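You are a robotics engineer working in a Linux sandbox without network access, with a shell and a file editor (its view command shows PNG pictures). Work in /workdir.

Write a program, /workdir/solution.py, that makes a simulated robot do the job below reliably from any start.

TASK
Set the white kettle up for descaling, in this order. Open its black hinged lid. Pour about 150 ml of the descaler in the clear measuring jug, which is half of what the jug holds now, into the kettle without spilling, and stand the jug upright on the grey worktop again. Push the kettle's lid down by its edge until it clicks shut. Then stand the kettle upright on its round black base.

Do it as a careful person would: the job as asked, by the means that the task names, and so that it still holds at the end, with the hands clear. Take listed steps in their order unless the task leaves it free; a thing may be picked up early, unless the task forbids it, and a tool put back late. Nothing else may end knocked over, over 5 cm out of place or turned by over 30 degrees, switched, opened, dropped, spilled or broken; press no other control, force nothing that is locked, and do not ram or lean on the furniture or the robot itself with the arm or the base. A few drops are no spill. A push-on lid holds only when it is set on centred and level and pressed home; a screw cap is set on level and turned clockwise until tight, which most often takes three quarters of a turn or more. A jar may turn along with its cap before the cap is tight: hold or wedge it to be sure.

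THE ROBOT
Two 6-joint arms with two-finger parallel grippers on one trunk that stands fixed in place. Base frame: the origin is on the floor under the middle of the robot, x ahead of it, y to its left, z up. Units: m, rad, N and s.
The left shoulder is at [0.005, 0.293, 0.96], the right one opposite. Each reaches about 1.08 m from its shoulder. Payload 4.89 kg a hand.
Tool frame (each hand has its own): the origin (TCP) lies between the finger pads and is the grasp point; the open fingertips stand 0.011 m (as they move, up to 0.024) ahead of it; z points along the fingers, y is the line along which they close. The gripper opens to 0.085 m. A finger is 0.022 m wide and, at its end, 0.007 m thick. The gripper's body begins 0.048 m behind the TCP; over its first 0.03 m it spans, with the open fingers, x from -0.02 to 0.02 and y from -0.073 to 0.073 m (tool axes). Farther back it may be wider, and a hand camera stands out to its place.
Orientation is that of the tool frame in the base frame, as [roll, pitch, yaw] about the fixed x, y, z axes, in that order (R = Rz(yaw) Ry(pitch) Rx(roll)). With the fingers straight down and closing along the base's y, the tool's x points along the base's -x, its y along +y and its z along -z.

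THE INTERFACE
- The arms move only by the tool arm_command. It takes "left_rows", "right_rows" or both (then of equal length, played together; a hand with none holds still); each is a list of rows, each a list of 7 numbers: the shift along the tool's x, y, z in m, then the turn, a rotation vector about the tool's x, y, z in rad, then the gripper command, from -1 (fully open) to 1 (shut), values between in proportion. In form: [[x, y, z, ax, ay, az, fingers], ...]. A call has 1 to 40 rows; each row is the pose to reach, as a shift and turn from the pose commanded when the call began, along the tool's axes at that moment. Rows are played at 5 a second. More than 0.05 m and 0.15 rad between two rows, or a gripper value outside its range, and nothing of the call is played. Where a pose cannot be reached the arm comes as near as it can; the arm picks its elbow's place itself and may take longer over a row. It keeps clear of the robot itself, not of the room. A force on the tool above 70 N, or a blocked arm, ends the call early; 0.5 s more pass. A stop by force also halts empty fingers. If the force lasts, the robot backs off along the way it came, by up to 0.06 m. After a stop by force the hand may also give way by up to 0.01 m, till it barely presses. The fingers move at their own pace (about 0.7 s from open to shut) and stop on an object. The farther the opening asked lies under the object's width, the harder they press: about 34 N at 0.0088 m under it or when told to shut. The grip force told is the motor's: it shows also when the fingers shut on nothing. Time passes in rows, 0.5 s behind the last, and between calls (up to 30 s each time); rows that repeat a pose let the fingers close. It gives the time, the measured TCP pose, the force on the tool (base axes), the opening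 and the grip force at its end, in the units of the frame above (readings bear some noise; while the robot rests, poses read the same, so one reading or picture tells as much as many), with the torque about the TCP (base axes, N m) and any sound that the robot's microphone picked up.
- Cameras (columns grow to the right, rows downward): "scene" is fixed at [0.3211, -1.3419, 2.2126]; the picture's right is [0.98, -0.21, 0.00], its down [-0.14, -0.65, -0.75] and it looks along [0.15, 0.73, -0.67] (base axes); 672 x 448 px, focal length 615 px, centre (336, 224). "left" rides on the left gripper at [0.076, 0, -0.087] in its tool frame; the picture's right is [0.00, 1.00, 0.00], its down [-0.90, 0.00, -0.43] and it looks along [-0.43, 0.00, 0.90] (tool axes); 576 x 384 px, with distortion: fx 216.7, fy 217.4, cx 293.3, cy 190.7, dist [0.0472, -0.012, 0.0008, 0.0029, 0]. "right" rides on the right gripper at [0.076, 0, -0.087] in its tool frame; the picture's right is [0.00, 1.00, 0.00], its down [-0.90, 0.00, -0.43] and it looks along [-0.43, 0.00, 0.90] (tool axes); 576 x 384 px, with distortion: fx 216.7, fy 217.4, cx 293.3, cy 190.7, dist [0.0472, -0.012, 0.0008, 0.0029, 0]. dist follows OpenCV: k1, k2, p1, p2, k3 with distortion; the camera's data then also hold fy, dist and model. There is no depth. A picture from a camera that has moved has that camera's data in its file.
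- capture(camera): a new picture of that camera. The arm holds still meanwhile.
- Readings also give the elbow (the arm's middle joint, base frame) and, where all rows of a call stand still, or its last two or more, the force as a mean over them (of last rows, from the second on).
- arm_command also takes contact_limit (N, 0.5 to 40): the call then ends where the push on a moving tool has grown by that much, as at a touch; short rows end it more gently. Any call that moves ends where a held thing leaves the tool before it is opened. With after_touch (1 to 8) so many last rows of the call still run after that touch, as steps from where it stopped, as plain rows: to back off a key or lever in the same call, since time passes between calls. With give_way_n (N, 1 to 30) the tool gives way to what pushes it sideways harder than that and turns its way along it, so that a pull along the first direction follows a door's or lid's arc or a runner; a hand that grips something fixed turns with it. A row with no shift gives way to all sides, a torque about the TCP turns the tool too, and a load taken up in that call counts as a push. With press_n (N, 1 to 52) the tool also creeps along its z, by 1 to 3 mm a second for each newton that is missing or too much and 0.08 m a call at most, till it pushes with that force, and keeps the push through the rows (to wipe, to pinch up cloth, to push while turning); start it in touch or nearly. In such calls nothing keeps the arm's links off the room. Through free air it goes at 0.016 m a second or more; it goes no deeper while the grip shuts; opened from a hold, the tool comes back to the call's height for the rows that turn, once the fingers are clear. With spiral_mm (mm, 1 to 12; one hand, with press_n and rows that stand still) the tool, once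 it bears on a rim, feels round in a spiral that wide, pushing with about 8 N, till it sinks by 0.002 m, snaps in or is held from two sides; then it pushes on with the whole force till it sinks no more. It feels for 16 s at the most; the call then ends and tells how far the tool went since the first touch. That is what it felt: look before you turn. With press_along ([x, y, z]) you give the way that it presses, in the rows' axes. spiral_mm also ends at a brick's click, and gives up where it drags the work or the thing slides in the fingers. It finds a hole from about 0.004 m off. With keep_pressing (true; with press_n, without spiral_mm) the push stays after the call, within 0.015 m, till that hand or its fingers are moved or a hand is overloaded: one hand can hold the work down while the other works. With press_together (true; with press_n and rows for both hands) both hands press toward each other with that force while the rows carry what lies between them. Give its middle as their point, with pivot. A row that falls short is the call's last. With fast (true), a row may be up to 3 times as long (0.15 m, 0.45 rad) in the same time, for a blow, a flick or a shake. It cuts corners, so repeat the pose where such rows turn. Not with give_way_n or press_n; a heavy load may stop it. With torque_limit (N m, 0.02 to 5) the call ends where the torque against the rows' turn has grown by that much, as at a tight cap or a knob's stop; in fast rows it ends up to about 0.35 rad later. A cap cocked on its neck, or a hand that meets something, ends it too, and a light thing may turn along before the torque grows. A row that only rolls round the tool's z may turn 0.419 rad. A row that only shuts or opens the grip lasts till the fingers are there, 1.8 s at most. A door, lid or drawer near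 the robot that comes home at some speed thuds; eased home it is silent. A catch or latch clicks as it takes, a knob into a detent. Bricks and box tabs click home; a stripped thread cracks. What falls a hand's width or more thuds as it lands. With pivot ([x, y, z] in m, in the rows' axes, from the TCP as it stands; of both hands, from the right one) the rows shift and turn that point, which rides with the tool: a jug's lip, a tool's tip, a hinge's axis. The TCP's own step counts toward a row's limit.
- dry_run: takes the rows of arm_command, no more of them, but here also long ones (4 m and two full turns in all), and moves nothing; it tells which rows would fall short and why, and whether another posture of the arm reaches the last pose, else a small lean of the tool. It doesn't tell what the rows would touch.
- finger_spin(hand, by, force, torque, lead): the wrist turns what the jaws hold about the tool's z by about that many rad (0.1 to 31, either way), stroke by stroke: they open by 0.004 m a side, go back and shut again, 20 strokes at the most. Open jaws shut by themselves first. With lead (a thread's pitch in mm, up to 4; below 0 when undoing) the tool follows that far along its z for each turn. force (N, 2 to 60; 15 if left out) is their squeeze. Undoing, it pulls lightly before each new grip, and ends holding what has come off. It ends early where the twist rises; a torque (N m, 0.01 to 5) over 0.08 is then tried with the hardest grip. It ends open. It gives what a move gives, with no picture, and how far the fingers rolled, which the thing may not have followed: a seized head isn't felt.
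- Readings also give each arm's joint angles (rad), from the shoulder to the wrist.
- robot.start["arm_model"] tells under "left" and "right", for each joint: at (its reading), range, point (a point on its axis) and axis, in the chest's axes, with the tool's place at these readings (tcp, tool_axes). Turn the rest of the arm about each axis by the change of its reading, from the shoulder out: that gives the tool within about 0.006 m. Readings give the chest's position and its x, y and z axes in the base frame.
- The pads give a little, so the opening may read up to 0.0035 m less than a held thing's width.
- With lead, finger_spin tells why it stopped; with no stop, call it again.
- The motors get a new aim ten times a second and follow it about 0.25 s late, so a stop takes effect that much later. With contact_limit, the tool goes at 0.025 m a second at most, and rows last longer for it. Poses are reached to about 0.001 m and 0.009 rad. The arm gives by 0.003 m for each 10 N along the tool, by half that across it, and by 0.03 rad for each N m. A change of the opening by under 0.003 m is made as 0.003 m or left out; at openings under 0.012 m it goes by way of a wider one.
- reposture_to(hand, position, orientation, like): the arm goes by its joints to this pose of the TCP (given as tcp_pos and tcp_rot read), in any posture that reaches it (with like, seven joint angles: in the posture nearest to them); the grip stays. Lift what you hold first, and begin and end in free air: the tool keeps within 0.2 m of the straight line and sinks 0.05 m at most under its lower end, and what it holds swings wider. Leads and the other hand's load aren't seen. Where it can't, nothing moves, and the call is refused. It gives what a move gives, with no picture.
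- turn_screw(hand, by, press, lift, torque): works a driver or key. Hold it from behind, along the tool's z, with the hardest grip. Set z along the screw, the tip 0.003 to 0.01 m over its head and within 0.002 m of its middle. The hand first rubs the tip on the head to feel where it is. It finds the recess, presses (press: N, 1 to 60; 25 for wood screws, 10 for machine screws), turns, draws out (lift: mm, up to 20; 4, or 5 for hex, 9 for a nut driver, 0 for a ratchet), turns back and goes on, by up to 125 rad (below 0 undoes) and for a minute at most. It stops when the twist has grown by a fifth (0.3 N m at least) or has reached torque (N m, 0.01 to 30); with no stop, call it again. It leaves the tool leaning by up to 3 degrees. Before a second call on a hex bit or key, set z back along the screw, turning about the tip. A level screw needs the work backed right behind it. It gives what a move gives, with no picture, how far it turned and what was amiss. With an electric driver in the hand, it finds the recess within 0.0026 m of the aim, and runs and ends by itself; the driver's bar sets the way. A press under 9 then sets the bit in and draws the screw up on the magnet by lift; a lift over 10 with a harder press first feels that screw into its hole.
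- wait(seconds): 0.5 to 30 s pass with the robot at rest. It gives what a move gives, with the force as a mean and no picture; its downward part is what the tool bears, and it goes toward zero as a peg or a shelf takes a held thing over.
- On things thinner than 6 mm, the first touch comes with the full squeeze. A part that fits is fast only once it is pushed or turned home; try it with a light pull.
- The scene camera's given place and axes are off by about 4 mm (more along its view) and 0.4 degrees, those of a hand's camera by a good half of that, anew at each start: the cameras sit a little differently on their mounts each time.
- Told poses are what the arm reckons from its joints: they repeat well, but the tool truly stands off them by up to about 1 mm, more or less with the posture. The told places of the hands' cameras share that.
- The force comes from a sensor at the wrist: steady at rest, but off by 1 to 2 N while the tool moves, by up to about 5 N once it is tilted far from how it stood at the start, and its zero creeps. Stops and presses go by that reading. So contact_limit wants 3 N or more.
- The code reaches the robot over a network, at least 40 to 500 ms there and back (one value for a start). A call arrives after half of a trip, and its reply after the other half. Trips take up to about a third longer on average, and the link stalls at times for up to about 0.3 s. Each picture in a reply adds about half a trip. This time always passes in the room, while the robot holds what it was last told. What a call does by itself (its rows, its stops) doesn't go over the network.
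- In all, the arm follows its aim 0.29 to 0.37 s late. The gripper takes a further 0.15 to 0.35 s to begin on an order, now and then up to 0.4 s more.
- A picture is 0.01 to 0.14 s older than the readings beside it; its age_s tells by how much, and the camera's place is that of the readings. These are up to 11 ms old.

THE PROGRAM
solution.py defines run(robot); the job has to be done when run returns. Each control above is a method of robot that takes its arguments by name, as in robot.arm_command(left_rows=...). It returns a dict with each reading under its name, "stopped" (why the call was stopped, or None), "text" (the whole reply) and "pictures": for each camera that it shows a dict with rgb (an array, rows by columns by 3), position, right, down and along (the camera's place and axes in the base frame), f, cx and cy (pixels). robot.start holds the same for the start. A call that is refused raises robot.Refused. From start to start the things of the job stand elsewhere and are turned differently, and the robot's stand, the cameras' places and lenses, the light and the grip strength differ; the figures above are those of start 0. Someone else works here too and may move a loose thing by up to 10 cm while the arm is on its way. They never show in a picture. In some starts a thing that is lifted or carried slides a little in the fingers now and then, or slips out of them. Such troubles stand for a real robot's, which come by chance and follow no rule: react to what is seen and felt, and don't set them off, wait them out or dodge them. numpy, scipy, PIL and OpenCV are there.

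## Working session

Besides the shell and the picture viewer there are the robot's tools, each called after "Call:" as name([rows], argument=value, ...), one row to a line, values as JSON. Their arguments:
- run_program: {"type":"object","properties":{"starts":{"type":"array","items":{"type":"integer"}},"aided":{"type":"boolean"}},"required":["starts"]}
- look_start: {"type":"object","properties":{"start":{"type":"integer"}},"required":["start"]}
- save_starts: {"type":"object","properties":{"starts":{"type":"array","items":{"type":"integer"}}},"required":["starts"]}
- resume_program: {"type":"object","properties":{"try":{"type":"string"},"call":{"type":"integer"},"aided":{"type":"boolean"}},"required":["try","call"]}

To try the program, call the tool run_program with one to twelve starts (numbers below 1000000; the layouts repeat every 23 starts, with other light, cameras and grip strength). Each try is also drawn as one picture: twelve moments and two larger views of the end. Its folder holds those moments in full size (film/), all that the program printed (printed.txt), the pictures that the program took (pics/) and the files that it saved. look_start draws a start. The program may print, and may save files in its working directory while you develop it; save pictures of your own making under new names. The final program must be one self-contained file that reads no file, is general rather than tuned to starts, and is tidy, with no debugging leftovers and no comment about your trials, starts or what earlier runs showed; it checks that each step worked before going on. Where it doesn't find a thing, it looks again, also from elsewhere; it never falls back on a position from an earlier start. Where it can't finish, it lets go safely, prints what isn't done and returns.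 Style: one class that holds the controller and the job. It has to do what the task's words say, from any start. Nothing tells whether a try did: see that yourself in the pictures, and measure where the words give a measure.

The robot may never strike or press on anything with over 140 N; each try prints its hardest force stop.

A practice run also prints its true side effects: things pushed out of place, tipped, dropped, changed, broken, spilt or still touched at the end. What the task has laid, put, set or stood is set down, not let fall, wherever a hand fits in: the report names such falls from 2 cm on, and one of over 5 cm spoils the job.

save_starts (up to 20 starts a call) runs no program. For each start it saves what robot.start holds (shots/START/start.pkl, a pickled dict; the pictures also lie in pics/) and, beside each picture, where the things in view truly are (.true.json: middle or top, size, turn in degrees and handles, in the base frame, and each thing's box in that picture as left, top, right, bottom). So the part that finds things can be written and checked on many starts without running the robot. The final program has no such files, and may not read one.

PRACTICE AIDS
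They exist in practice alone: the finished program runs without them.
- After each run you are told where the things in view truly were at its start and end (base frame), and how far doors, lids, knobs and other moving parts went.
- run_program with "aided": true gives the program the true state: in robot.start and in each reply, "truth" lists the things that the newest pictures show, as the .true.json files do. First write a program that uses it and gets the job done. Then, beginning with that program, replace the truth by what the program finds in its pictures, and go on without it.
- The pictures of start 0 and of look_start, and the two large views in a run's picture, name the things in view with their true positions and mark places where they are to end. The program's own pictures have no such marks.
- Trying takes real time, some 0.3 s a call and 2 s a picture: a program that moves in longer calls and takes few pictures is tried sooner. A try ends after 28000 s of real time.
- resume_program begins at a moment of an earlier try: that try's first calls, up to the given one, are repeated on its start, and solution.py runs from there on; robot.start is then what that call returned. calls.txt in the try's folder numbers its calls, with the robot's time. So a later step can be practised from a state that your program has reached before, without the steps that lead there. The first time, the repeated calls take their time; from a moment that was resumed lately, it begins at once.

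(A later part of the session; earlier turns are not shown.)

```bash
cd /workdir && cat src/e_vision.py
```

```text
    # ---- Seeing: a thing is found by laying its outline on the edges in the pictures ----

    def snap(self, hand):
        """A view: a hand camera's picture with its edges, and where the tools were."""
        view = self.prepare(self.note(self.robot.capture(camera=hand))["pictures"][hand], self.gap(hand))
        return {**view, "camera": view["camera"] @ self.mount[hand], "tools": {side: self.tool(side) for side in HANDS}}

    def find_mount(self, hand, picture):
        """How a camera sits off its told place, going by the open fingers in its picture."""
        view, tool = self.prepare(picture, FULL_GAP), self.tool(hand)
        view["free"][3:-3, 3:-3] = True
        seen = self.fit([view], "gripper", FINGERS, tool, CAMERA, (3, 2.5, 3.5, 0.15, 0.15, 0.15), 800)
        return inv(view["camera"]) @ tool @ inv(seen) @ view["camera"]

    @staticmethod
    def prepare(picture, gap):
        """Adds maps of edge strength by direction, sharp and widened, and a mask of what the gripper leaves free."""
        grey = picture["rgb"].astype(np.float32) @ np.float32([0.5, 0.3, 0.2])
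        u, v = np.meshgrid(*[np.arange(-10, 11)] * 2)
        slopes = []
        for angle in np.arange(12) * 15 * DEG:
            across, along = u * np.cos(angle) + v * np.sin(angle), v * np.cos(angle) - u * np.sin(angle)
            kernel = across * np.exp(-across ** 2 / 2 - along ** 2 / 32)
            slopes.append(cv2.filter2D(grey, -1, kernel / np.sum(kernel * across)))
        slopes = np.array(slopes + [-slope for slope in slopes])
        noise = NOISE[0] + NOISE[1] * cv2.GaussianBlur(grey, (0, 0), 3)
        sharp = slopes / np.hypot(cv2.GaussianBlur(cv2.dilate(slopes.max(0), np.ones((3, 3))), (0, 0), 1), noise)
        sharp = (200 * np.clip(sharp, 0, 1.1) ** 2).astype(np.uint8)
        wide = np.array([cv2.GaussianBlur(cv2.dilate(layer, np.ones((5, 5))), (0, 0), 1.2) for layer in sharp])
        rows, columns = np.indices(grey.shape)
        aside = np.abs(columns - picture["cx"]) - 950 * gap
        free = rows < np.interp(aside, [-12, -10, 28, 60, 220], [325, 205, 205, 250, 325])
        free[:3] = free[:, :3] = free[:, -3:] = False
        camera = pose(picture["position"], np.transpose([picture[axis] for axis in ("right", "down", "along")]))
        return {**picture, "camera": camera, "free": free, "sharp": sharp, "wide": wide}

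    @staticmethod
    def pixels(view, points):
        """Columns and rows of points given in the camera's frame."""
        k1, k2, p1, p2, _ = view["dist"]
        x, y = (points[..., k] / np.maximum(points[..., 2], 1e-3) for k in (0, 1))
        square = np.minimum(x * x + y * y, 3)
        gain = 1 + square * (k1 + k2 * square)
        return (view["cx"] + view["f"] * (x * gain + 2 * p1 * x * y + p2 * (square + 2 * x * x)),
                view["cy"] + view["fy"] * (y * gain + 2 * p2 * x * y + p1 * (square + 2 * y * y)))

    def trace(self, view, name, outline, places):
        """Where an outline's edges fall in a view for each of the poses: column, row, direction (0 to 24) and weight."""
        middle, tangent, outward, normal = np.split(outline[:, :12], 4, axis=1)
        wide, thick, side, _, facing, taper, weight = outline[:, 12:].T
        seen_from = inv(view["camera"]) @ places
        eyes = inv(seen_from)[:, :3, 3]
        a, b, c = (eyes @ axis.T - dot(middle, axis) for axis in (outward / wide[:, None], normal / thick[:, None], tangent))
        size = np.hypot(a, b)
        cosine = (1 + taper * c) / size
        side = np.where(side == 0, -np.sign(b), side)
        sine = side * np.sqrt(np.maximum(1 - cosine ** 2, 0))
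        offsets = (((a * cosine - b * sine) * wide / size)[..., None] * outward
                   + ((b * cosine + a * sine) * thick / size)[..., None] * normal)
        points = moved(seen_from, middle + offsets)
        u, v = self.pixels(view, points)
        u2, v2 = self.pixels(view, moved(seen_from, middle + offsets + 0.001 * (tangent + taper[:, None] * offsets)))
        inside = (points[..., 2] > 0.02) & (np.abs(cosine) < 0.98) & ((facing == 0) | (a > 0))
        inside &= view["free"][np.clip(v, 0, len(view["free"]) - 1).astype(int), np.clip(u, 0, view["free"].shape[1] - 1).astype(int)]
        kettle = places if name == "kettle" else self.where("kettle")
        if kettle is not None:
            local = inv(kettle) @ places
            inside &= ~self.behind_kettle(moved(local, eyes[:, None]), moved(local, middle + offsets))
        length = np.minimum(np.hypot(u2 - u, v2 - v) * points[..., 2] / (0.001 * view["f"]), 1)
        direction = np.arctan2(side * (u - u2), side * (v2 - v)) / (15 * DEG) % 24
        return u, v, direction, weight * inside * length

    def match(self, views, name, outline, places, layer):
        """For each of the poses, the summed strength of the edges under the outline, and how much of it shows."""
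        strength = shown = 0
        for view in views:
            u, v, direction, weight = self.trace(view, name, outline, places)
            seen = weight > 0
            either = seen & (outline[:, 15] == 0)
            edges = np.zeros((2, *u.shape))
            for k, which in enumerate((seen, either)):
                at = [direction[which] + 12 * k, v[which], u[which]]
                edges[k, which] = map_coordinates(view[layer], at, float, order=1, mode="grid-wrap") / 200
            strength, shown = strength + dot(edges.max(0), weight), shown + weight.sum(1)
        return strength, shown

    def evidence(self, views, name, outline, places, layer):
        """The strength beyond what chance gives."""
        strength, shown = self.match(views, name, outline, places, layer)
        return strength - CHANCE[layer] * shown

    def fit(self, views, name, outline, place, pivot, spread, first=300):
        """The pose near place, shifted and turned about the pivot by about spread, at which the outline lies best."""
        def poses(steps):
            result = np.tile(np.eye(4), (len(steps), 1, 1))
            result[:, :3, :3] = Rotation.from_rotvec(steps[:, 3:] * spread[3:] * DEG).as_matrix()
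            result[:, :3, 3] = steps[:, :3] * spread[:3] / 1000 + pivot - result[:, :3, :3] @ pivot
            return place @ result

        random, mean, scatter, spread = np.random.default_rng(0), np.zeros(6), np.eye(6), np.array(spread, float)
        for count, layer in [(first, "wide")] + [(100, "wide")] * 4 + [(100, "sharp")] * 10:
            steps = random.multivariate_normal(mean, scatter, count)
            scores = self.evidence(views, name, outline, poses(steps), layer) - 0.3 * dot(steps, steps)
            better = steps[np.argsort(-scores)[:16]]
            shares = unit(np.arange(16.0, 0, -1) ** 0.75) ** 2
            scatter = 0.35 * scatter + 0.65 * (better - mean).T * shares @ (better - mean)
            mean = shares @ better
        return poses(mean[None])[0]

    @staticmethod
    def outline(name, lid):
        if name == "base":
            return ROUND_PARTS[name]
        return np.vstack([ROUND_PARTS[name], RIMS[name], HANDLES[name]] + [LID[lid]] * (name == "kettle"))

    def likeness(self, views, name, outline, place, least=20):
        """The mean strength of the edges under an outline, marked down where little of it shows."""
        strength, shown = self.match(views, name, outline, place[None], "sharp")
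        return strength[0] / max(shown[0], least)

    def peaks(self, views, name, outline, xs, ys, count):
        """The spots on the worktop at which the outline lies best."""
        spots = np.tile(standing(0, 0, 0), (len(xs), len(ys), 1, 1))
        spots[..., 0, 3], spots[..., 1, 3] = xs[:, None], ys
        scores = np.array([self.evidence(views, name, outline, row, "wide") for row in spots])
        tops = scores == maximum_filter(scores, 5)
        return spots[tops][np.argsort(-scores[tops])[:count]]

    def find_corner(self, views):
        """Finds the worktop's near right corner."""
        edges = np.vstack(WORKTOP_EDGES)
        spot = self.peaks(views, "worktop", edges, np.arange(0.25, 0.52, 0.007), np.arange(-0.5, -0.14, 0.007), 1)[0]
        spot = self.fit(views, "worktop", edges, spot, 0.2 * (X + Y), (4, 4, 1, 0.1, 0.1, 0.3), 100)
        if all(self.likeness(views, "worktop", edge, spot) > LIKENESS["worktop"] for edge in WORKTOP_EDGES):
            self.corner = tuple(spot[:2, 3])
        return self.corner

    def search(self, name, views):
        """Looks for a thing all over the worktop, and for the kettle on its base too."""
        xs, ys = (start + np.arange(0.02, 0.62, 0.008) for start in self.corner)
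        rough = np.vstack([ROUND_PARTS[name], RIMS[name][RIMS[name][:, 0] > -0.04]]) if name in RIMS else ROUND_PARTS[name]
        spots = list(self.peaks(views, name, rough[::2], xs, ys, 6))
        if name == "kettle" and "base" in self.place:
            spots.append(pose(BASE_SEAT * Z) @ self.place["base"])
        turns = np.array([turn(Z, yaw * DEG) for yaw in range(0, 360, 6)])
        guesses = []
        for spot, lid in itertools.product(spots, LID if name == "kettle" else [0.0]):
            scores = self.evidence(views, name, self.outline(name, lid), spot @ turns, "wide")
            guesses.append((scores.max(), spot @ turns[scores.argmax()], lid))
        options = []
        for _, place, lid in sorted(guesses, key=lambda guess: -guess[0])[:3]:
            place = self.fit(views, name, self.outline(name, lid), place, 0.1 * Z, (4, 4, 1, 0.1, 0.1, 4), 150)
            options.append((self.evidence(views, name, self.outline(name, lid), place[None], "sharp")[0], (place, lid)))
        place, lid = self.best(options)[1]
        self.debug = options
        if self.likeness(views, name, self.outline(name, lid), place, 60) < LIKENESS[name]:
            return False
        self.place[name] = self.settled(place)
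        self.lid = lid if name == "kettle" else self.lid
        return True

    @staticmethod
    def settled(place):
        """The upright pose on the worktop, or on the base, that is meant by this one."""
        middle = moved(place, 0.1 * Z[None])[0]
        return standing(*middle[:2], yaw_of(place), BASE_SEAT * (place[2, 3] > WORKTOP_Z + BASE_SEAT / 2))

    def confirm(self, name, views, strict=True):
        """Refits a thing, standing or held, near where it should be; with strict it is trouble if it isn't there."""
        hand = next((hand for hand, (held, _) in self.load.items() if held == name), None)
        pivot, spread, tries = 0.1 * Z, (5, 5, 1, 0.1, 0.1, 4), 400
        if hand:
            pivot, tries = inv(self.load[hand][1])[:3, 3], 1500
            spread = {"jug": (1.5, 3, 10, 2, 1.2, 2), "kettle": (4, 4, 8, 3, 3, 3)}[name]
        outline = self.outline(name, self.lid)
        place = self.fit(views, name, outline, self.where(name), pivot, spread, tries)
        lid = self.lid
        if name == "kettle" and self.match(views, name, LID[LID_OPEN], place[None], "sharp")[1][0] > 10:
            lid = LID_OPEN * (self.likeness(views, name, LID[LID_OPEN], place, 1) > LIKENESS["lid"])
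        if lid != self.lid:
            outline = self.outline(name, lid)
            place = self.fit(views, name, outline, place, pivot, spread, tries)
        self.debug = place, lid, self.likeness(views, name, outline, place)
        if self.likeness(views, name, outline, place) > LIKENESS[name]:
            self.lid = lid
            if hand:
                self.load[hand] = name, inv(self.aim[hand]) @ place
            else:
                self.place[name] = self.settled(place)
        elif strict:
            raise Trouble(f"the {name} isn't where it was")

    def level_evidence(self, view, jug):
        """How well the edge of the liquid's surface shows in a view of the jug, for each of the AMOUNTS."""
        up, levels = jug[2, :3], np.linspace(-0.05, 0.1, 76)
        outward = loop(1, 0, 60)
        scores = []
        for level in np.interp(AMOUNTS, [self.volume(tilt_of(jug), level) + 1e-3 * level for level in levels], levels):
            heights = (level * up[2] - JUG_INSIDE * outward @ up) / (up[2] + JUG_FLARE * outward @ up)
            edge = outward * (JUG_INSIDE + JUG_FLARE * heights[:, None]) + np.outer(heights, Z)
            outline = stroke(edge, up, dark=True, weight=heights[1:] > JUG_FLOOR + 0.004)
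            scores.append(self.evidence([view], "jug", outline, jug[None], "sharp")[0])
        return np.array(scores)
```

```bash
cd /workdir && cat src/f_job.py
```

```text
    # ---- Looking ----

    def survey(self):
        """Looks over the worktop from one place after another until everything not in a hand is found."""
        hands = [hand for hand in HANDS if hand not in self.load]
        names = [name for name in ("kettle", "base", "jug") if name not in [held for held, _ in self.load.values()]]
        views = []
        for count, (x, y, bearing) in enumerate([(0.52, -0.1, -140), (0.5, 0.14, 140), (0.7, -0.08, -110),
                                                 (0.6, 0.05, 100), (0.5, -0.05, 180), (0.62, 0.1, -160)], 1):
            hand = hands[0] if bearing < 0 else hands[-1]
            try:
                views.append(self.look([hand], np.array([x, y, 1.0]), (bearing + np.array([0, 30, -30, 60, -60])) * DEG,
                                       (65, 78) if count < 3 else (52, 65, 78), (0.42, 0.47))[1])
            except Trouble as trouble:
                print("Skipping a view:", trouble)
            if len(views) >= 3 and (self.corner or self.find_corner(views)) and all(self.search(name, views) for name in names):
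                return
        raise Trouble("not everything is to be seen")

    def inspect(self, name, hand):
        """Looks at a standing thing from above and aside, and confirms its place."""
        place = self.place[name]
        bearings = yaw_of(place) + np.array([110, -110, 80, -80, 140, -140, 180, 40, -40]) * DEG
        height, elevations, distances = {"kettle": (0.17, (58, 72), (0.27, 0.33)), "jug": (0.06, (55, 70), (0.27, 0.33))}[name]
        target, sights = place[:3, 3] + height * Z, moved(place, ring(0.055, 0.05, 6)) if name == "jug" else ()
        hands = [hand] if self.plan_view([hand], target, bearings, elevations, distances, sights)[0] > 8 else HANDS
        _, view = self.look(hands, target, bearings, elevations, distances, sights)
        self.confirm(name, [view])
        return view

    def watch(self, hand, tools, target, bearings, elevations, sights):
        """Brings the free hand's camera to bear on the target, if there is room clear of where the working hand will go."""
        self.reserved = {hand: self.inverse(hand, np.asarray(tools))}
        _, choice = self.plan_view([OTHER[hand]], target, bearings, elevations, (0.32, 0.4, 0.48), sights)
        self.reserved = {}
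        if choice:
            self.travel(*choice)

    def watching(self, hand):
        return apart(self.aim[hand], self.rest_pose(hand))[0] > 0.001

    # ---- Handling ----

    def reach_for(self, hand, name, way, gap):
        """Goes to the first pose of way(), confirms the thing's place from there, and feels along the rest."""
        self.park(OTHER[hand])
        self.travel(hand, way()[0], gap)
        self.confirm(name, [self.snap(hand)])
        self.follow(hand, way()[:1])
        if self.follow(hand, way(), 0.016, touch=6):
            raise Trouble(f"the hand met something on its way to the {name}")

    def take(self, hand, name, grip, gap, widths):
        """Grips a standing thing; the opening must then lie within widths."""
        self.reach_for(hand, name, lambda: [self.place[name] @ grip @ BACK, self.place[name] @ grip], gap)
        self.jaws(hand, 0)
        if not widths[0] < self.gap(hand) < widths[1]:
            raise Trouble(f"the grip on the {name} isn't right")

    def let_go(self, hand, gap):
        """Opens the fingers and draws the hand back along them."""
        self.jaws(hand, gap)
        self.load.pop(hand, None)
        if self.follow(hand, [self.aim[hand] @ BACK], 0.016, touch=6):
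            raise Trouble("the hand caught on something as it drew back")

    def carry(self, hand, places, step=0.025, angle=0.1, touch=None):
        """Moves the held thing through these poses of its own."""
        return self.follow(hand, np.asarray(places) @ inv(self.load[hand][1]), step, angle, touch)

    def set_down(self, hand, place):
        """Lowers the held thing on to the place till it is borne, and lets go."""
        name = self.load[hand][0]
        self.carry(hand, [pose(0.025 * Z) @ place], 0.015)
        if not self.carry(hand, [pose(-0.025 * Z) @ place], 0.004, touch=8 if name == "kettle" else 4):
            raise Trouble(f"the {name} isn't borne by anything")
        self.place[name] = place
        self.let_go(hand, 0.064 if name == "kettle" else 0.07)

    def make_easy(self, *steps):
        """Slides or turns the kettle where the steps, given as (plan, lid angle), are awkward as it stands."""
        _, path = self.plan_shift(steps)
        if path is not None:
            hand, grip = self.need(self.plan_sliding(path), "slide the kettle")
            self.take(hand, "kettle", grip, 0.05, (0.012, 0.034))
            self.follow(hand, self.place["kettle"] @ inv(path[0]) @ path @ grip, 0.008, 0.06)
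            self.place["kettle"] = self.aim[hand] @ inv(grip)
            self.let_go(hand, 0.05)
            self.inspect("kettle", hand)

    def put_jug_back(self, hand):
        """Stands the held jug where it stood, or else as near to there as there is room."""
        self.upright(hand)
        plan = self.plan_return(hand)
        if plan[0] < 0.5:
            self.park(OTHER[hand])
            plan = self.plan_return(hand)
        path, goal = self.need(plan, "put the jug back")
        for leg in path[:9], path[9:]:
            self.carry(hand, leg)
            self.confirm("jug", [self.snap(hand)], strict=False)
        self.set_down(hand, goal)

    def recover(self):
        """Sets down whatever is held, and frees the hands."""
        for hand in HANDS:
            if hand in self.load and self.gap(hand) < 0.012:
                del self.load[hand]
        for hand, (name, _) in list(self.load.items()):
            if name == "jug":
                self.put_jug_back(hand)
            else:
                now, home = self.where("kettle"), self.place["kettle"]
                self.park(OTHER[hand])
                self.carry(hand, [standing(*place[:2, 3], yaw_of(place), KETTLE_LIFT) for place in (now, home)], 0.02, 0.08)
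                self.set_down(hand, home)
        for hand in HANDS:
            if self.clearance(hand, self.joints(hand)[None], gap=FULL_GAP, alone=True) < 0.015:
                self.let_go(hand, min(max(self.gap(hand) + 0.022, 0.05), 0.07))

    # ---- Pouring ----

    @staticmethod
    def volume(tilt, level):
        """Millilitres in the jug at a tilt, where the liquid's surface crosses the jug's axis at this level."""
        heights = np.linspace(JUG_FLOOR, JUG_LIP[2], 284)
        radii = JUG_INSIDE + JUG_FLARE * heights
        cut = np.clip((level - heights) / (radii * np.tan(max(tilt, 0.01))), -1, 1)
        return 1e6 * np.trapezoid(radii ** 2 * (np.arccos(-cut) + cut * np.sqrt(1 - cut ** 2)), heights)

    def brim_tilt(self, millilitres):
        """The tilt at which the jug keeps this much, and the rest runs out."""
        tilts = np.linspace(78, 30, 49) * DEG
        return np.interp(millilitres, [self.volume(tilt, JUG_LIP[2] - JUG_WEIR * np.tan(tilt)) for tilt in tilts], tilts)

    def tip(self, hand, side, tilt):
        now = tilt_of(self.where("jug"))
        tilts = np.linspace(now, tilt, 2 + int(abs(tilt - now) / 0.08))[1:]
        self.carry(hand, [self.pouring(side, angle) for angle in tilts], 0.03, 0.13)

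    def upright(self, hand):
        """Tips the held jug back and away from the kettle."""
        if tilt_of(self.where("jug")) > 15 * DEG:
            self.tip(hand, yaw_of(self.where("jug")), 0.0)

    def check_hold(self, hand):
        """Sees how the jug sits in the hand; it is trouble if it has slid far. Gives the view."""
        view = self.snap(hand)
        self.confirm("jug", [view])
        if inv(self.load[hand][1])[2, 3] > JUG_GRIP[2] + 0.012:
            raise Trouble("the jug is sliding out of the fingers")
        return view

    def gauge(self, hand, side, expected, doubt):
        """Millilitres in the held jug, read off the edge of its surface at tilts too small to pour."""
        scores = -((AMOUNTS - expected) / doubt) ** 2
        for count, tilt in enumerate((42, 34, 38, 26), 1):
            self.tip(hand, side, tilt * DEG)
            self.pause(0.5)
            scores += self.level_evidence(self.check_hold(hand), self.where("jug"))
            amount = AMOUNTS[scores.argmax()]
            if count > 1 and scores.max() > scores[np.abs(AMOUNTS - amount) > 12].max() + 4:
                break
        return amount

    def excess(self):
        """What is still to be poured. The measure lies between the 150 ml and the half fill asked for, where they differ."""
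        return self.left - self.full + np.sqrt(MEASURE * self.full / 2)

    def meter(self, hand, side):
        """Pours a little less than the measure, reads what is left, and tops up."""
        self.left = self.gauge(hand, side, self.left, 60)
        self.full = self.full or self.left
        error = 0.0
        for spare in (14, 0, 0, 0):
            if self.excess() < 6:
                return
            self.confirm("kettle", [self.snap(OTHER[hand])], strict=self.watching(OTHER[hand]))
            if not self.lid:
                raise Trouble("the lid fell shut")
            expected = self.left - self.excess() + spare
            self.tip(hand, side, self.brim_tilt(expected - error))
            self.pause(7)
            self.left = self.gauge(hand, side, expected, 25)
            error += self.left - expected
        if self.excess() > 15:
            raise Trouble("too little runs out of the jug")

    # ---- The job ----

    def open_lid(self):
        if self.lid:
            return
        self.make_easy((self.plan_opening, 0), (self.plan_shutting, LID_OPEN), (self.plan_carrying, 0), (self.plan_pouring, LID_OPEN))
        hand, grip = self.need(self.plan_opening(), "open the lid")
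        self.take(hand, "kettle", grip, 0.05, (0.014, 0.032))
        self.follow(hand, self.knob_poses(grip)[1], 0.02, 0.08)
        self.lid = LID_OPEN
        self.let_go(hand, 0.05)
        self.inspect("kettle", hand)
        if not self.lid:
            raise Trouble("the lid didn't stay open")

    def pour(self):
        if not self.full or self.excess() > 10:
            self.open_lid()
            self.make_easy((self.plan_pouring, LID_OPEN))
            self.inspect("jug", self.need(self.plan_pouring(), "pour")[0])
            hand, grip = self.need(self.plan_pouring(), "pour")
            self.take(hand, "jug", grip, 0.07, (0.04, 0.058))
            self.load[hand] = "jug", inv(grip)
            self.check_hold(hand)
            kettle, start = self.place["kettle"], JUG_LIFT @ self.place["jug"]
            side = self.need(self.plan_pouring_side(hand, grip, start), "pour")
            path = self.need(self.plan_jug_carry(hand, grip, start, self.pouring(side, 0)), "carry the jug")

            sweep = np.array([self.place["jug"], *path[::2], *[self.pouring(side, tilt * DEG) for tilt in (20, 40, 60, 74)]])
            bearings = side + np.array([90, -90, 120, -120, 60, -60, 150, -150, 180]) * DEG
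            self.watch(hand, sweep @ grip, kettle[:3, 3] + 0.17 * Z, bearings, (35, 48, 22, 60), moved(kettle, ring(0.06, 0.2, 8)))
            for leg in [pose(0.025 * Z) @ self.place["jug"]], path[:9], path[9:]:
                self.confirm("kettle", [self.snap(OTHER[hand])], strict=self.watching(OTHER[hand]))
                self.carry(hand, leg)
                self.check_hold(hand)
            self.meter(hand, side)
            self.put_jug_back(hand)
        self.inspect("jug", min(HANDS, key=lambda hand: apart(self.aim[hand], self.place["jug"])[0]))
        print(f"Poured {self.full - self.left:.0f} ml of {self.full:.0f} ml.")

    def shut_lid(self):
        if not self.lid:
            return
        self.make_easy((self.plan_shutting, LID_OPEN))
        hand, flip, lean = self.need(self.plan_shutting(), "shut the lid")
        self.reach_for(hand, "kettle", lambda: self.push_poses(flip, lean)[0][:-1], 0.04)
        _, arc, press = self.push_poses(flip, lean)
        self.heard = ""
        self.follow(hand, arc, 0.012)
        pressed = self.follow(hand, press, touch=8)
        self.lid = 0.0
        self.follow(hand, [pose(0.08 * Z) @ self.aim[hand]])
        self.inspect("kettle", hand)
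        if self.lid or not (pressed or "click" in self.heard):
            raise Trouble("the lid didn't shut")

    def follow_kettle(self, hand):
        """Confirms the kettle in both hands' pictures, and the base where the free hand sees it."""
        views = [self.snap(side) for side in (OTHER[hand], hand)]
        self.confirm("kettle", views)
        base = self.place["base"]
        if self.match(views, "base", ROUND_PARTS["base"], base[None], "sharp")[1][0] > 15:
            self.confirm("base", views)

    def seated(self):
        offset = self.place["kettle"][:2, 3] - self.place["base"][:2, 3]
        return np.linalg.norm(offset) < 0.012 and tilt_of(self.place["kettle"]) < 2.5 * DEG

    def seat_kettle(self):
        self.shut_lid()
        if self.seated():
            return
        self.make_easy((self.plan_carrying, 0))
        hand, grip = self.need(self.plan_carrying(), "carry the kettle")
        self.take(hand, "kettle", grip, 0.064, (0.022, 0.052))
        self.load[hand] = "kettle", inv(grip)
        start, base = self.place["kettle"], self.place["base"]
        spin = self.need(self.plan_kettle_spin(hand, grip, start), "carry the kettle")
        path = self.kettle_path(start, spin)
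        sights = moved(base, np.vstack([ring(0.088, 0.02, 8), ring(0.06, 0.12, 3), ring(0.06, 0.24, 3)]))
        bearings = -SIDE[hand] * np.array([110, 90, 130, 150, 170, 190, 70]) * DEG
        self.watch(hand, [*(path[::2] @ grip), path[-1] @ grip @ BACK], base[:3, 3] + [-0.05, 0, 0.11], bearings, (32, 45, 58), sights)
        near = max(1, np.argmax(np.linalg.norm(path[:, :2, 3] - base[:2, 3], axis=1) < 0.19))
        self.carry(hand, path[:1], 0.008)
        self.follow_kettle(hand)
        self.carry(hand, path[:near], 0.02, 0.08)
        self.follow_kettle(hand)
        if self.carry(hand, self.kettle_path(start, spin)[near - 1:], 0.01, 0.05, touch=12):
            raise Trouble("the kettle met something on its way")
        for _ in range(3):
            self.follow_kettle(hand)
            above = self.kettle_path(start, spin)[-1]
            distance, twist = apart(self.where("kettle"), above)
            self.carry(hand, [above], 0.008, 0.04)
            if distance < 0.006 and twist < 3 * DEG:
                break
        self.set_down(hand, pose((BASE_SEAT - KETTLE_LIFT) * Z) @ above)
        self.follow_kettle(hand)
        if not self.seated() or self.lid:
            raise Trouble("the kettle doesn't sit on its base with the lid shut")

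    def insist(self, step):
        """Tries a step, and after any trouble frees the hands, looks afresh and tries again."""
        for attempt in range(5):
            try:
                if attempt:
                    self.recover()
                if attempt or not self.place:
                    self.survey()
                step()
                return True
            except (Trouble, self.robot.Refused) as trouble:
                print(f"Trouble at {self.readings['time']:.0f} s: {trouble}.")
        return False

    def run(self):
        steps = [("opening the lid", self.open_lid), ("pouring the descaler", self.pour),
                 ("shutting the lid", self.shut_lid), ("standing the kettle on its base", self.seat_kettle)]
        while steps and self.insist(steps[0][1]):
            steps.pop(0)
        for action in [self.recover] * bool(steps) + [lambda: self.park("right"), lambda: self.park("left")]:
            with contextlib.suppress(Trouble, self.robot.Refused):
                action()
        print("Not done: " + ", ".join(name for name, _ in steps) + "." if steps else "Done.")


def run(robot):
    KettleJob(robot).run()
```

```bash
cd /workdir && for f in aid.py mock.py sol.py logs.py tsearch.py tgauge.py x1.py; do echo "=== $f"; cat dev/$f; done; ls runs/018_start0 | head -80
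```

```text
=== aid.py
import pickle,time
def kabsch(A,B):
    A=np.array(A,float);B=np.array(B,float);a,b=A.mean(0),B.mean(0);U,_,V=np.linalg.svd((B-b).T@(A-a));R=U@np.diag([1,1,np.linalg.det(U@V)])@V;return pose(b-R@a,R)
def true_pose(t,name):
    if name=='base':
        b=t['kettle base'];p=b.get('top') or b['centre'];return standing(p[0],p[1],0)
    if name=='jug':
        j=t['measuring jug'];c=np.array(j['centre']);y=j['yaw']*DEG
        if j['tilt']==0 and j['foot_top_z'][0]<0.912:
            p=c-0.0145*heading(y);return standing(p[0],p[1],y)
        d=unit(np.array(j['handles'][0])-c);side=unit(np.cross(Z,d));R=np.stack([d,side,np.cross(d,side)],1)@turn(Y,np.arctan2(0.0075,0.081))[:3,:3]
        return pose(c-R@[0.0145,0,0.0725],R)
    k=t['kettle'];l=t['kettle lid'];y=k['yaw']*DEG
    if k['tilt']==0 and k['foot_top_z'][0]<0.912:
        p=np.array(k['centre'])-0.0285*heading(y);return standing(p[0],p[1],y)
    A=[(0.0285,0,0.098),(0.1225,0,0.113),HINGE,HINGE+0.1*Y];B=[k['centre'],k['handles'][0],l['pivot'],np.array(l['pivot'])+0.1*unit(np.array(l['axis']))]
    if abs(l['now'])<1: A.append((-0.016,0,0.222));B.append(l['handles'][0])
    return kabsch(A,B)
class Dev(KettleJob):
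    """records pictures with the truth"""
    def __init__(s,robot):
        s.truth={};s.log=[];s.tag='';super().__init__(robot);s.note(robot.start)
    def note(s,r):
        for t in r.get('truth') or []: s.truth[t['name']]=t
        return super().note(r)
    def record(s,cam,pic):
        pic={**pic,'rgb':cv2.imencode('.png',pic['rgb'])[1]}
        s.log.append(dict(tag=s.tag,cam=cam,pic=pic,truth=dict(s.truth),fresh=[t['name'] for t in s.readings.get('truth') or []],readings={k:v for k,v in s.readings.items() if k not in('pictures','truth','arm_model','text')},
            place=dict(s.place),load=dict(s.load),lid=s.lid,corner=s.corner))
    def save(s): pickle.dump(s.log,open('log.pkl','wb'))
class Aided(Dev):
    mock=False;dump=False
    def snap(s,cam):
        import sys;s.tag='/'.join(sys._getframe(k).f_code.co_name for k in(3,2,1))
        p=s.note(s.robot.capture(camera=cam))['pictures'][cam];s.record(cam,p);return p
    def find_corner(s,views):
        s.corner=s.corner0;return True
    def search(s,name,views):
        if not(s.mock and name in s.place):
            s.place[name]=true_pose(s.truth,name);s.lid=LID_OPEN if s.truth['kettle lid']['now']>40 else 0.
        return True
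    def confirm(s,name,views,strict=True):
        if s.mock: return True
        T=true_pose(s.truth,name);D=inv(s.where(name))@T;d,a=apart(T,s.where(name))
        held=[h for h in s.load if s.load[h][0]==name]
        if d>0.004 or (a>2*DEG and name!='base'): print(s.tag.split('/')[-1][:5],name[0],'held'*len(held),np.round(D[:3,3]*1000).astype(int),np.round(Rotation.from_matrix(D[:3,:3]).as_rotvec()/DEG).astype(int),*['%.1f/%.0f'%(s.gap(h)*1000,s.readings[h+'_gripper_force']) for h in held])
        if held:
            if name=='jug':
                E=inv(s.aim[held[0]])@T;G=s.load[held[0]][1];T=s.aim[held[0]]@G
            s.load[held[0]]=name,inv(s.aim[held[0]])@T
        else:
            if d>0.02: raise Trouble('moved '+name)
            s.place[name]=T
        if name=='kettle': s.lid=LID_OPEN if s.truth['kettle lid']['now']>40 else 0.
        return True
    def gauge(s,views): return 290.-s.poured
    def weigh(s,hand):
        t,w=super().weigh(hand)
        if s.mock:
            s.w=getattr(s,'w',0);s.w+=max(0,290-s.w-s.volume(tilt_of(s.where('jug'))))*0.13;w=s.w
        s.W.append((t,w,tilt_of(s.where('jug'))/DEG,tilt_of(true_pose(s.truth,'jug'))/DEG,s.poured));return t,w
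    def save(s):
        pickle.dump(s.W,open('weights.pkl','wb'));super().save()
def dump_jug(s):
    """practice only: empties the jug on the worktop, so that the report tells what was left in it"""
    s.survey();jug=s.place['jug'];hand='left'
    _,grip=s.best((s.ease(hand,through([jug@g,JUG_LIFT@jug@g]),gap=0.07,near='jug'),g) for g in[frame(np.array([0.075,0,0.12]),-Z,f*Y) for f in(1,-1)])
    s.take(hand,'jug',grip,0.07,(0.04,0.058));s.load[hand]='jug',inv(grip);s.carry(hand,[JUG_LIFT@jug])
    def arc(y): return [standing(0.5,0.15,y)@pose([0,0,0.25])@turn(Y,-t)@pose(-JUG_LIP) for t in np.linspace(0,100*DEG,14)]
    _,P=s.best((s.ease(hand,through(np.array([JUG_LIFT@jug]+arc(y))@grip),gap=0.05,load=s.load[hand]),arc(y)) for y in np.arange(0,360,15)*DEG)
    s.carry(hand,P);s.pause(8)
def run(robot):
    s=Aided(robot);s.W=[];s.mock=type(robot).__name__=='Mock';w=s.truth['sink unit worktop']['top'];s.corner0=(w[0]-0.311,w[1]-0.29)
    for c,p in robot.start['pictures'].items(): s.tag='start';s.record(c,p)
    try:
        s.run()
        if DUMP: dump_jug(s)
    finally: s.save()
DUMP=False
=== mock.py
"""kinematic stand-in for the robot, to catch logic errors and planning gaps offline"""
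import sys,json,pickle,time,numpy as np
ns={'__name__':'sol'};exec(compile(open('/workdir/solution.py').read(),'solution.py','exec'),ns);globals().update({k:v for k,v in ns.items() if not k.startswith('__')})
class Mock:
    Refused=ValueError
    def __init__(m,s):
        m.start=pickle.load(open(f'/workdir/shots/{s}/start.pkl','rb'));m.T={}
        for c in['left','right','scene']:
            for t in json.load(open(f'/workdir/shots/{s}/pics/000_{c}.true.json'))['things']: m.T[t['name']]={**m.T.get(t['name'],{}),**t}
        m.start['truth']=list(m.T.values());m.r={k:v for k,v in m.start.items() if k!='pictures'}
        m.P={h:pose(m.r[h+'_tcp_pos'],Rotation.from_euler('xyz',m.r[h+'_tcp_rot']).as_matrix()) for h in HANDS};m.n=0
    def reply(m,dt,**kw):
        m.n+=1;m.r['time']+=dt
        for h in HANDS:
            m.r[h+'_tcp_pos']=m.P[h][:3,3].tolist();m.r[h+'_tcp_rot']=Rotation.from_matrix(m.P[h][:3,:3]).as_euler('xyz').tolist()
            m.r[h+'_joint angles']=np.insert(KettleJob.inverse(h,m.P[h][None])[0],2,0).tolist();m.r[h+'_mean force']=[0,0,0]
        return {**m.r,**kw}
    def arm_command(m,contact_limit=None,**kw):
        for h in HANDS:
            rows=np.array(kw.get(h+'_rows',[]))
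            if len(rows):
                Ts=[m.P[h]]+[m.P[h]@pose(r[:3],Rotation.from_rotvec(r[3:6]).as_matrix()) for r in rows];assert len(rows)<=40
                for a,b in zip(Ts,Ts[1:]): d,t=apart(a,b);assert d<=0.05 and t<=0.15,(d,t)
                n=len(rows);g=(1-rows[-1,6])/2*0.0853;was=m.r[h+'_finger_gap']
                m.r[h+'_finger_gap']=g if g>0 else {50:0.0235,70:0.049,64:0.035}.get(round(was*1000),was)
                if contact_limit in(4,8): m.P[h]=Ts[int(n*0.4)];return m.reply(2,stopped='as much as was asked')
                m.P[h]=Ts[-1]
        return m.reply(0.2*n+0.9)
    def wait(m,seconds): return m.reply(seconds)
    def capture(m,camera): return m.reply(0.2,pictures={camera:m.start['pictures'][camera]})
if __name__=='__main__':
    for s in map(int,sys.argv[1:]):
        print(s,end=': ');m=Mock(s);t=time.time();ns['run'](m);print('  sim %.0f calls %d cpu %.1f'%(m.r['time'],m.n,time.time()-t))
=== sol.py
import sys,numpy as np
sys.path.insert(0,'/workdir/dev')
from logs import load
from mont import mont
import glob
_src=''.join(open(f).read() for f in sorted(glob.glob('/workdir/src/*.py')))+open('/workdir/dev/aid.py').read()
exec(compile(_src,'sol','exec'),globals())
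np.set_printoptions(precision=4,suppress=True,linewidth=170)
def toolof(l,h): return pose(l['readings'][h+'_tcp_pos'],Rotation.from_euler('xyz',l['readings'][h+'_tcp_rot']).as_matrix())
def vec(D): return np.r_[D[:3,3]*1000,Rotation.from_matrix(D[:3,:3]).as_rotvec()/DEG]
import model
J=KettleJob.__new__(KettleJob);J.place={};J.load={};J.lid=0.
import os
_load=load
def load(run):
    L=_load(run);f='/tmp/mount_%s.pkl'%run.split('start')[-1]
    if not os.path.exists(f):
        K=KettleJob.__new__(KettleJob);K.place={};K.load={};M={}
        for l in L[:3]:
            if l['cam'] in HANDS: K.readings=l['readings'];M[l['cam']]=K.find_mount(l['cam'],l['pic'])
        pickle.dump(M,open(f,'wb'))
    M=pickle.load(open(f,'rb'))
    for l in L: l['mount']=M.get(l['cam']);l['run']=run
    return L
def view_of(l):
    v=J.prepare(l['pic'],l['readings'][l['cam']+'_finger_gap']);return {**v,'camera':v['camera']@l['mount'],'tools':{h:toolof(l,h) for h in HANDS}}
def runs(pat): return [r.split('/')[-2] for r in sorted(glob.glob('/workdir/runs/'+pat+'/log.pkl'))]
TN={'kettle':'kettle','jug':'measuring jug','base':'kettle base'}
def overlay(v,items,scale=2,crop=None):
    im=cv2.resize(v['rgb'],None,fx=scale,fy=scale,interpolation=cv2.INTER_CUBIC);pts=[]
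    for n,ol,T in items:
        u,w,d,wt=J.trace(v,n,ol,T[None])
        for x,y,a,k in zip(u[0],w[0],d[0],wt[0]):
            if k>0.1:
                c=np.array([x+.5,y+.5])*scale-.5;n=np.array([np.cos(a*15*DEG),np.sin(a*15*DEG)]);pts.append(c)
                cv2.line(im,tuple((c*16).astype(int)),tuple(((c+4*n)*16).astype(int)),(255,0,255),1,cv2.LINE_AA,4);cv2.circle(im,tuple((c*16).astype(int)),20,(0,255,0),-1,cv2.LINE_AA,4)
    if crop and pts:
        c=(np.min(pts,0)+np.max(pts,0))/2;x=int(np.clip(c[0]-crop[0]/2,0,im.shape[1]-crop[0]));y=int(np.clip(c[1]-crop[1]/2,0,im.shape[0]-crop[1]));im=im[y:y+crop[1],x:x+crop[0]]
    return im
=== logs.py
import sys,pickle,glob,numpy as np,cv2
sys.path.insert(0,'/workdir/dev')
from mont import mont
def load(run):
    L=pickle.load(open((glob.glob(f'/workdir/runs/{run}') or glob.glob(f'/workdir/runs/{run}*'))[0]+'/log.pkl','rb'))
    for l in L: l['pic']['rgb']=cv2.imdecode(l['pic']['rgb'],1)
    return L
if __name__=='__main__':
    L=[l for l in load(sys.argv[1]) if l['tag'].startswith(tuple(sys.argv[2].split(',')))]
    mont([l['pic']['rgb'] for l in L],int(sys.argv[3]),'/workdir/dev/o.png',float(sys.argv[4]),[l['tag']+' '+l['cam'][0] for l in L])
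=== tsearch.py
import sys,time;sys.path.insert(0,'/workdir/dev')
from sol import *
for r in [r for p in sys.argv[1:] for r in runs(p)]:
    L=load(r);groups=[];last=-9
    for i,l in enumerate(L):
        if l['tag'].startswith('survey') or (3<=i<=5 and l['tag'].startswith('look')):
            if i==last+1 and len(groups[-1])<3: groups[-1].append(l)
            elif i!=last+1: groups.append([l])
            last=i
    for g in groups:
        if len(g)<3: continue
        V=[view_of(l) for l in g];tr=g[-1]['truth'];J.place={};J.load={};J.corner=None;t=time.time()
        if np.linalg.norm(true_pose(tr,'kettle')[:2,3]-true_pose(tr,'base')[:2,3])<0.05: J.place['base']=true_pose(tr,'base')
        J.find_corner(V);w=L[0]['truth']['sink unit worktop']['top'];c0=np.array([w[0]-0.311,w[1]-0.29]);out='%s@%d c%s %.2f'%(r[1:3]+'s'+r[9:],g[0]['readings']['time'],np.round((np.array(J.corner or (0,0))-c0)*1000).astype(int),min(J.likeness(V,'worktop',e,standing(*(J.corner or c0),0)) for e in WORKTOP_EDGES));J.corner=tuple(c0)
        for n in('kettle','base','jug'):
            if n in [a for a,_ in g[0]['load'].values()]: continue
            T=true_pose(tr,n);ok=J.search(n,V);e,(F,lid)=J.best(J.debug);d=vec(inv(T)@J.settled(F))
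            far=[(e,J.likeness(V,n,J.outline(n,l),G,60)) for e,(G,l) in J.debug if np.linalg.norm(G[:2,3]-T[:2,3])>0.015]
            out+=' | %s%s %.0f %.0f%s q%.2f e%.0f'%(n[0],'' if ok else ' MISS',np.hypot(*d[:2]),d[5]*(n!='base'),' LID!'*int(n=='kettle' and (lid>0)!=(tr['kettle lid']['now']>40)),J.likeness(V,n,J.outline(n,lid),F,60),e)+(' far %.0f/%.2f'%(max(f[0] for f in far),max(f[1] for f in far)) if far else '')
        print(out,'%.0fs'%(time.time()-t),flush=True)
=== tgauge.py
import sys,time;sys.path.insert(0,'/workdir/dev')
from sol import *
for r in [r for p in sys.argv[1:] for r in runs(p)]:
    L=load(r);out={}
    for l in L:
        h=l['cam']
        if h not in l['load'] or l['tag'][0] not in 'gh': continue
        v=view_of(l);J.place={};J.load={h:l['load'][h]};J.aim={h:toolof(l,h)};J.lid=0.;N=J.where('jug')
        J.confirm('jug',[v],False);F,_,q=J.debug;s=J.level_evidence(v,F);k=s.argmax();far=s[np.abs(AMOUNTS-AMOUNTS[k])>25].max()
        d=vec(inv(N)@F);e=vec(inv(true_pose(l['truth'],'jug'))@F)
        if l['tag'][0]=='g': out.setdefault(l['tag'][:2],[]).append('%2s:%3.0f (%4.1f/%3.1f) p%.1f z%.0f q%.2f'%(l['tag'][3:],AMOUNTS[k],s[k],far,d[4],d[2],q))
        else: out[l['tag']]=['tilt %.1f p%.1f'%(tilt_of(F)/DEG,d[4])]
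    print(r);[print('  ',k,' | '.join(sorted(x)),end='\n' if k[0]=='g' else '') for k,x in out.items()]
=== x1.py

class Finish(BaseException): pass
class X1(Aided):
    def snap(s,cam):
        p=super().snap(cam);s.log[-1]['aim']=dict(s.aim)
        if s.label: s.log[-1]['tag']=s.label
        return p
    label=None
    def pics(s,hand,side,name,order):
        for t in order:
            s.tip(hand,side,t*DEG);s.pause(0.8);s.label='g%s_%d'%(name,t);s.snap(hand)
            if t==20: s.snap(OTHER[hand])
    def meter(s,hand,side,wanted):
        s.pics(hand,side,'0',(0,20,40))
        T=PLAN[int(round(s.corner0[0]*0+s.key))]
        for k,(t,hold) in enumerate(T,1):
            s.tip(hand,side,t*DEG);t0=s.readings['time'];s.pause(hold-0.7);s.label='hold%d_%.1f_%d'%(k,t,hold);s.snap(hand);s.snap(OTHER[hand])
            s.pics(hand,side,str(k),(40,20,0))
        a=s.pouring(side,0);lip=moved(a,JUG_LIP[None])[0]
        grip=inv(s.load[hand][1]);s.park(OTHER[hand])
        def arc(y,d): return [standing(*(lip[:2]+d*heading(side)[:2]),y)@pose([0,0,0.25])@turn(Y,-t)@pose(-JUG_LIP) for t in np.linspace(0,93*DEG,14)]
        _,P=s.best((s.ease(hand,through(np.array([a]+arc(side+y,d))@grip),gap=0.05,load=s.load[hand]),arc(side+y,d)) for y in np.arange(-120,121,15)*DEG for d in(0.03,0.07))
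        s.carry(hand,P);s.pause(10);raise Finish
def run(robot):
    s=X1(robot);s.W=[];s.mock=type(robot).__name__=='Mock';w=s.truth['sink unit worktop']['top'];s.corner0=(w[0]-0.311,w[1]-0.29)
    s.key=int(abs(robot.start['left_tcp_pos'][0])*1e4)%3
    for c,p in robot.start['pictures'].items(): s.tag='start';s.record(c,p)
    try: s.run()
    except Finish: print('plan',PLAN[s.key])
    finally: s.save()
PLAN=[[(64,10),(64,10),(67,10)],[(63,10),(66,10),(69,10)],[(65,10),(68,10),(68,10)]]
calls.txt
film
film.png
log.pkl
pics
printed.txt
solution.py
weights.pkl
```

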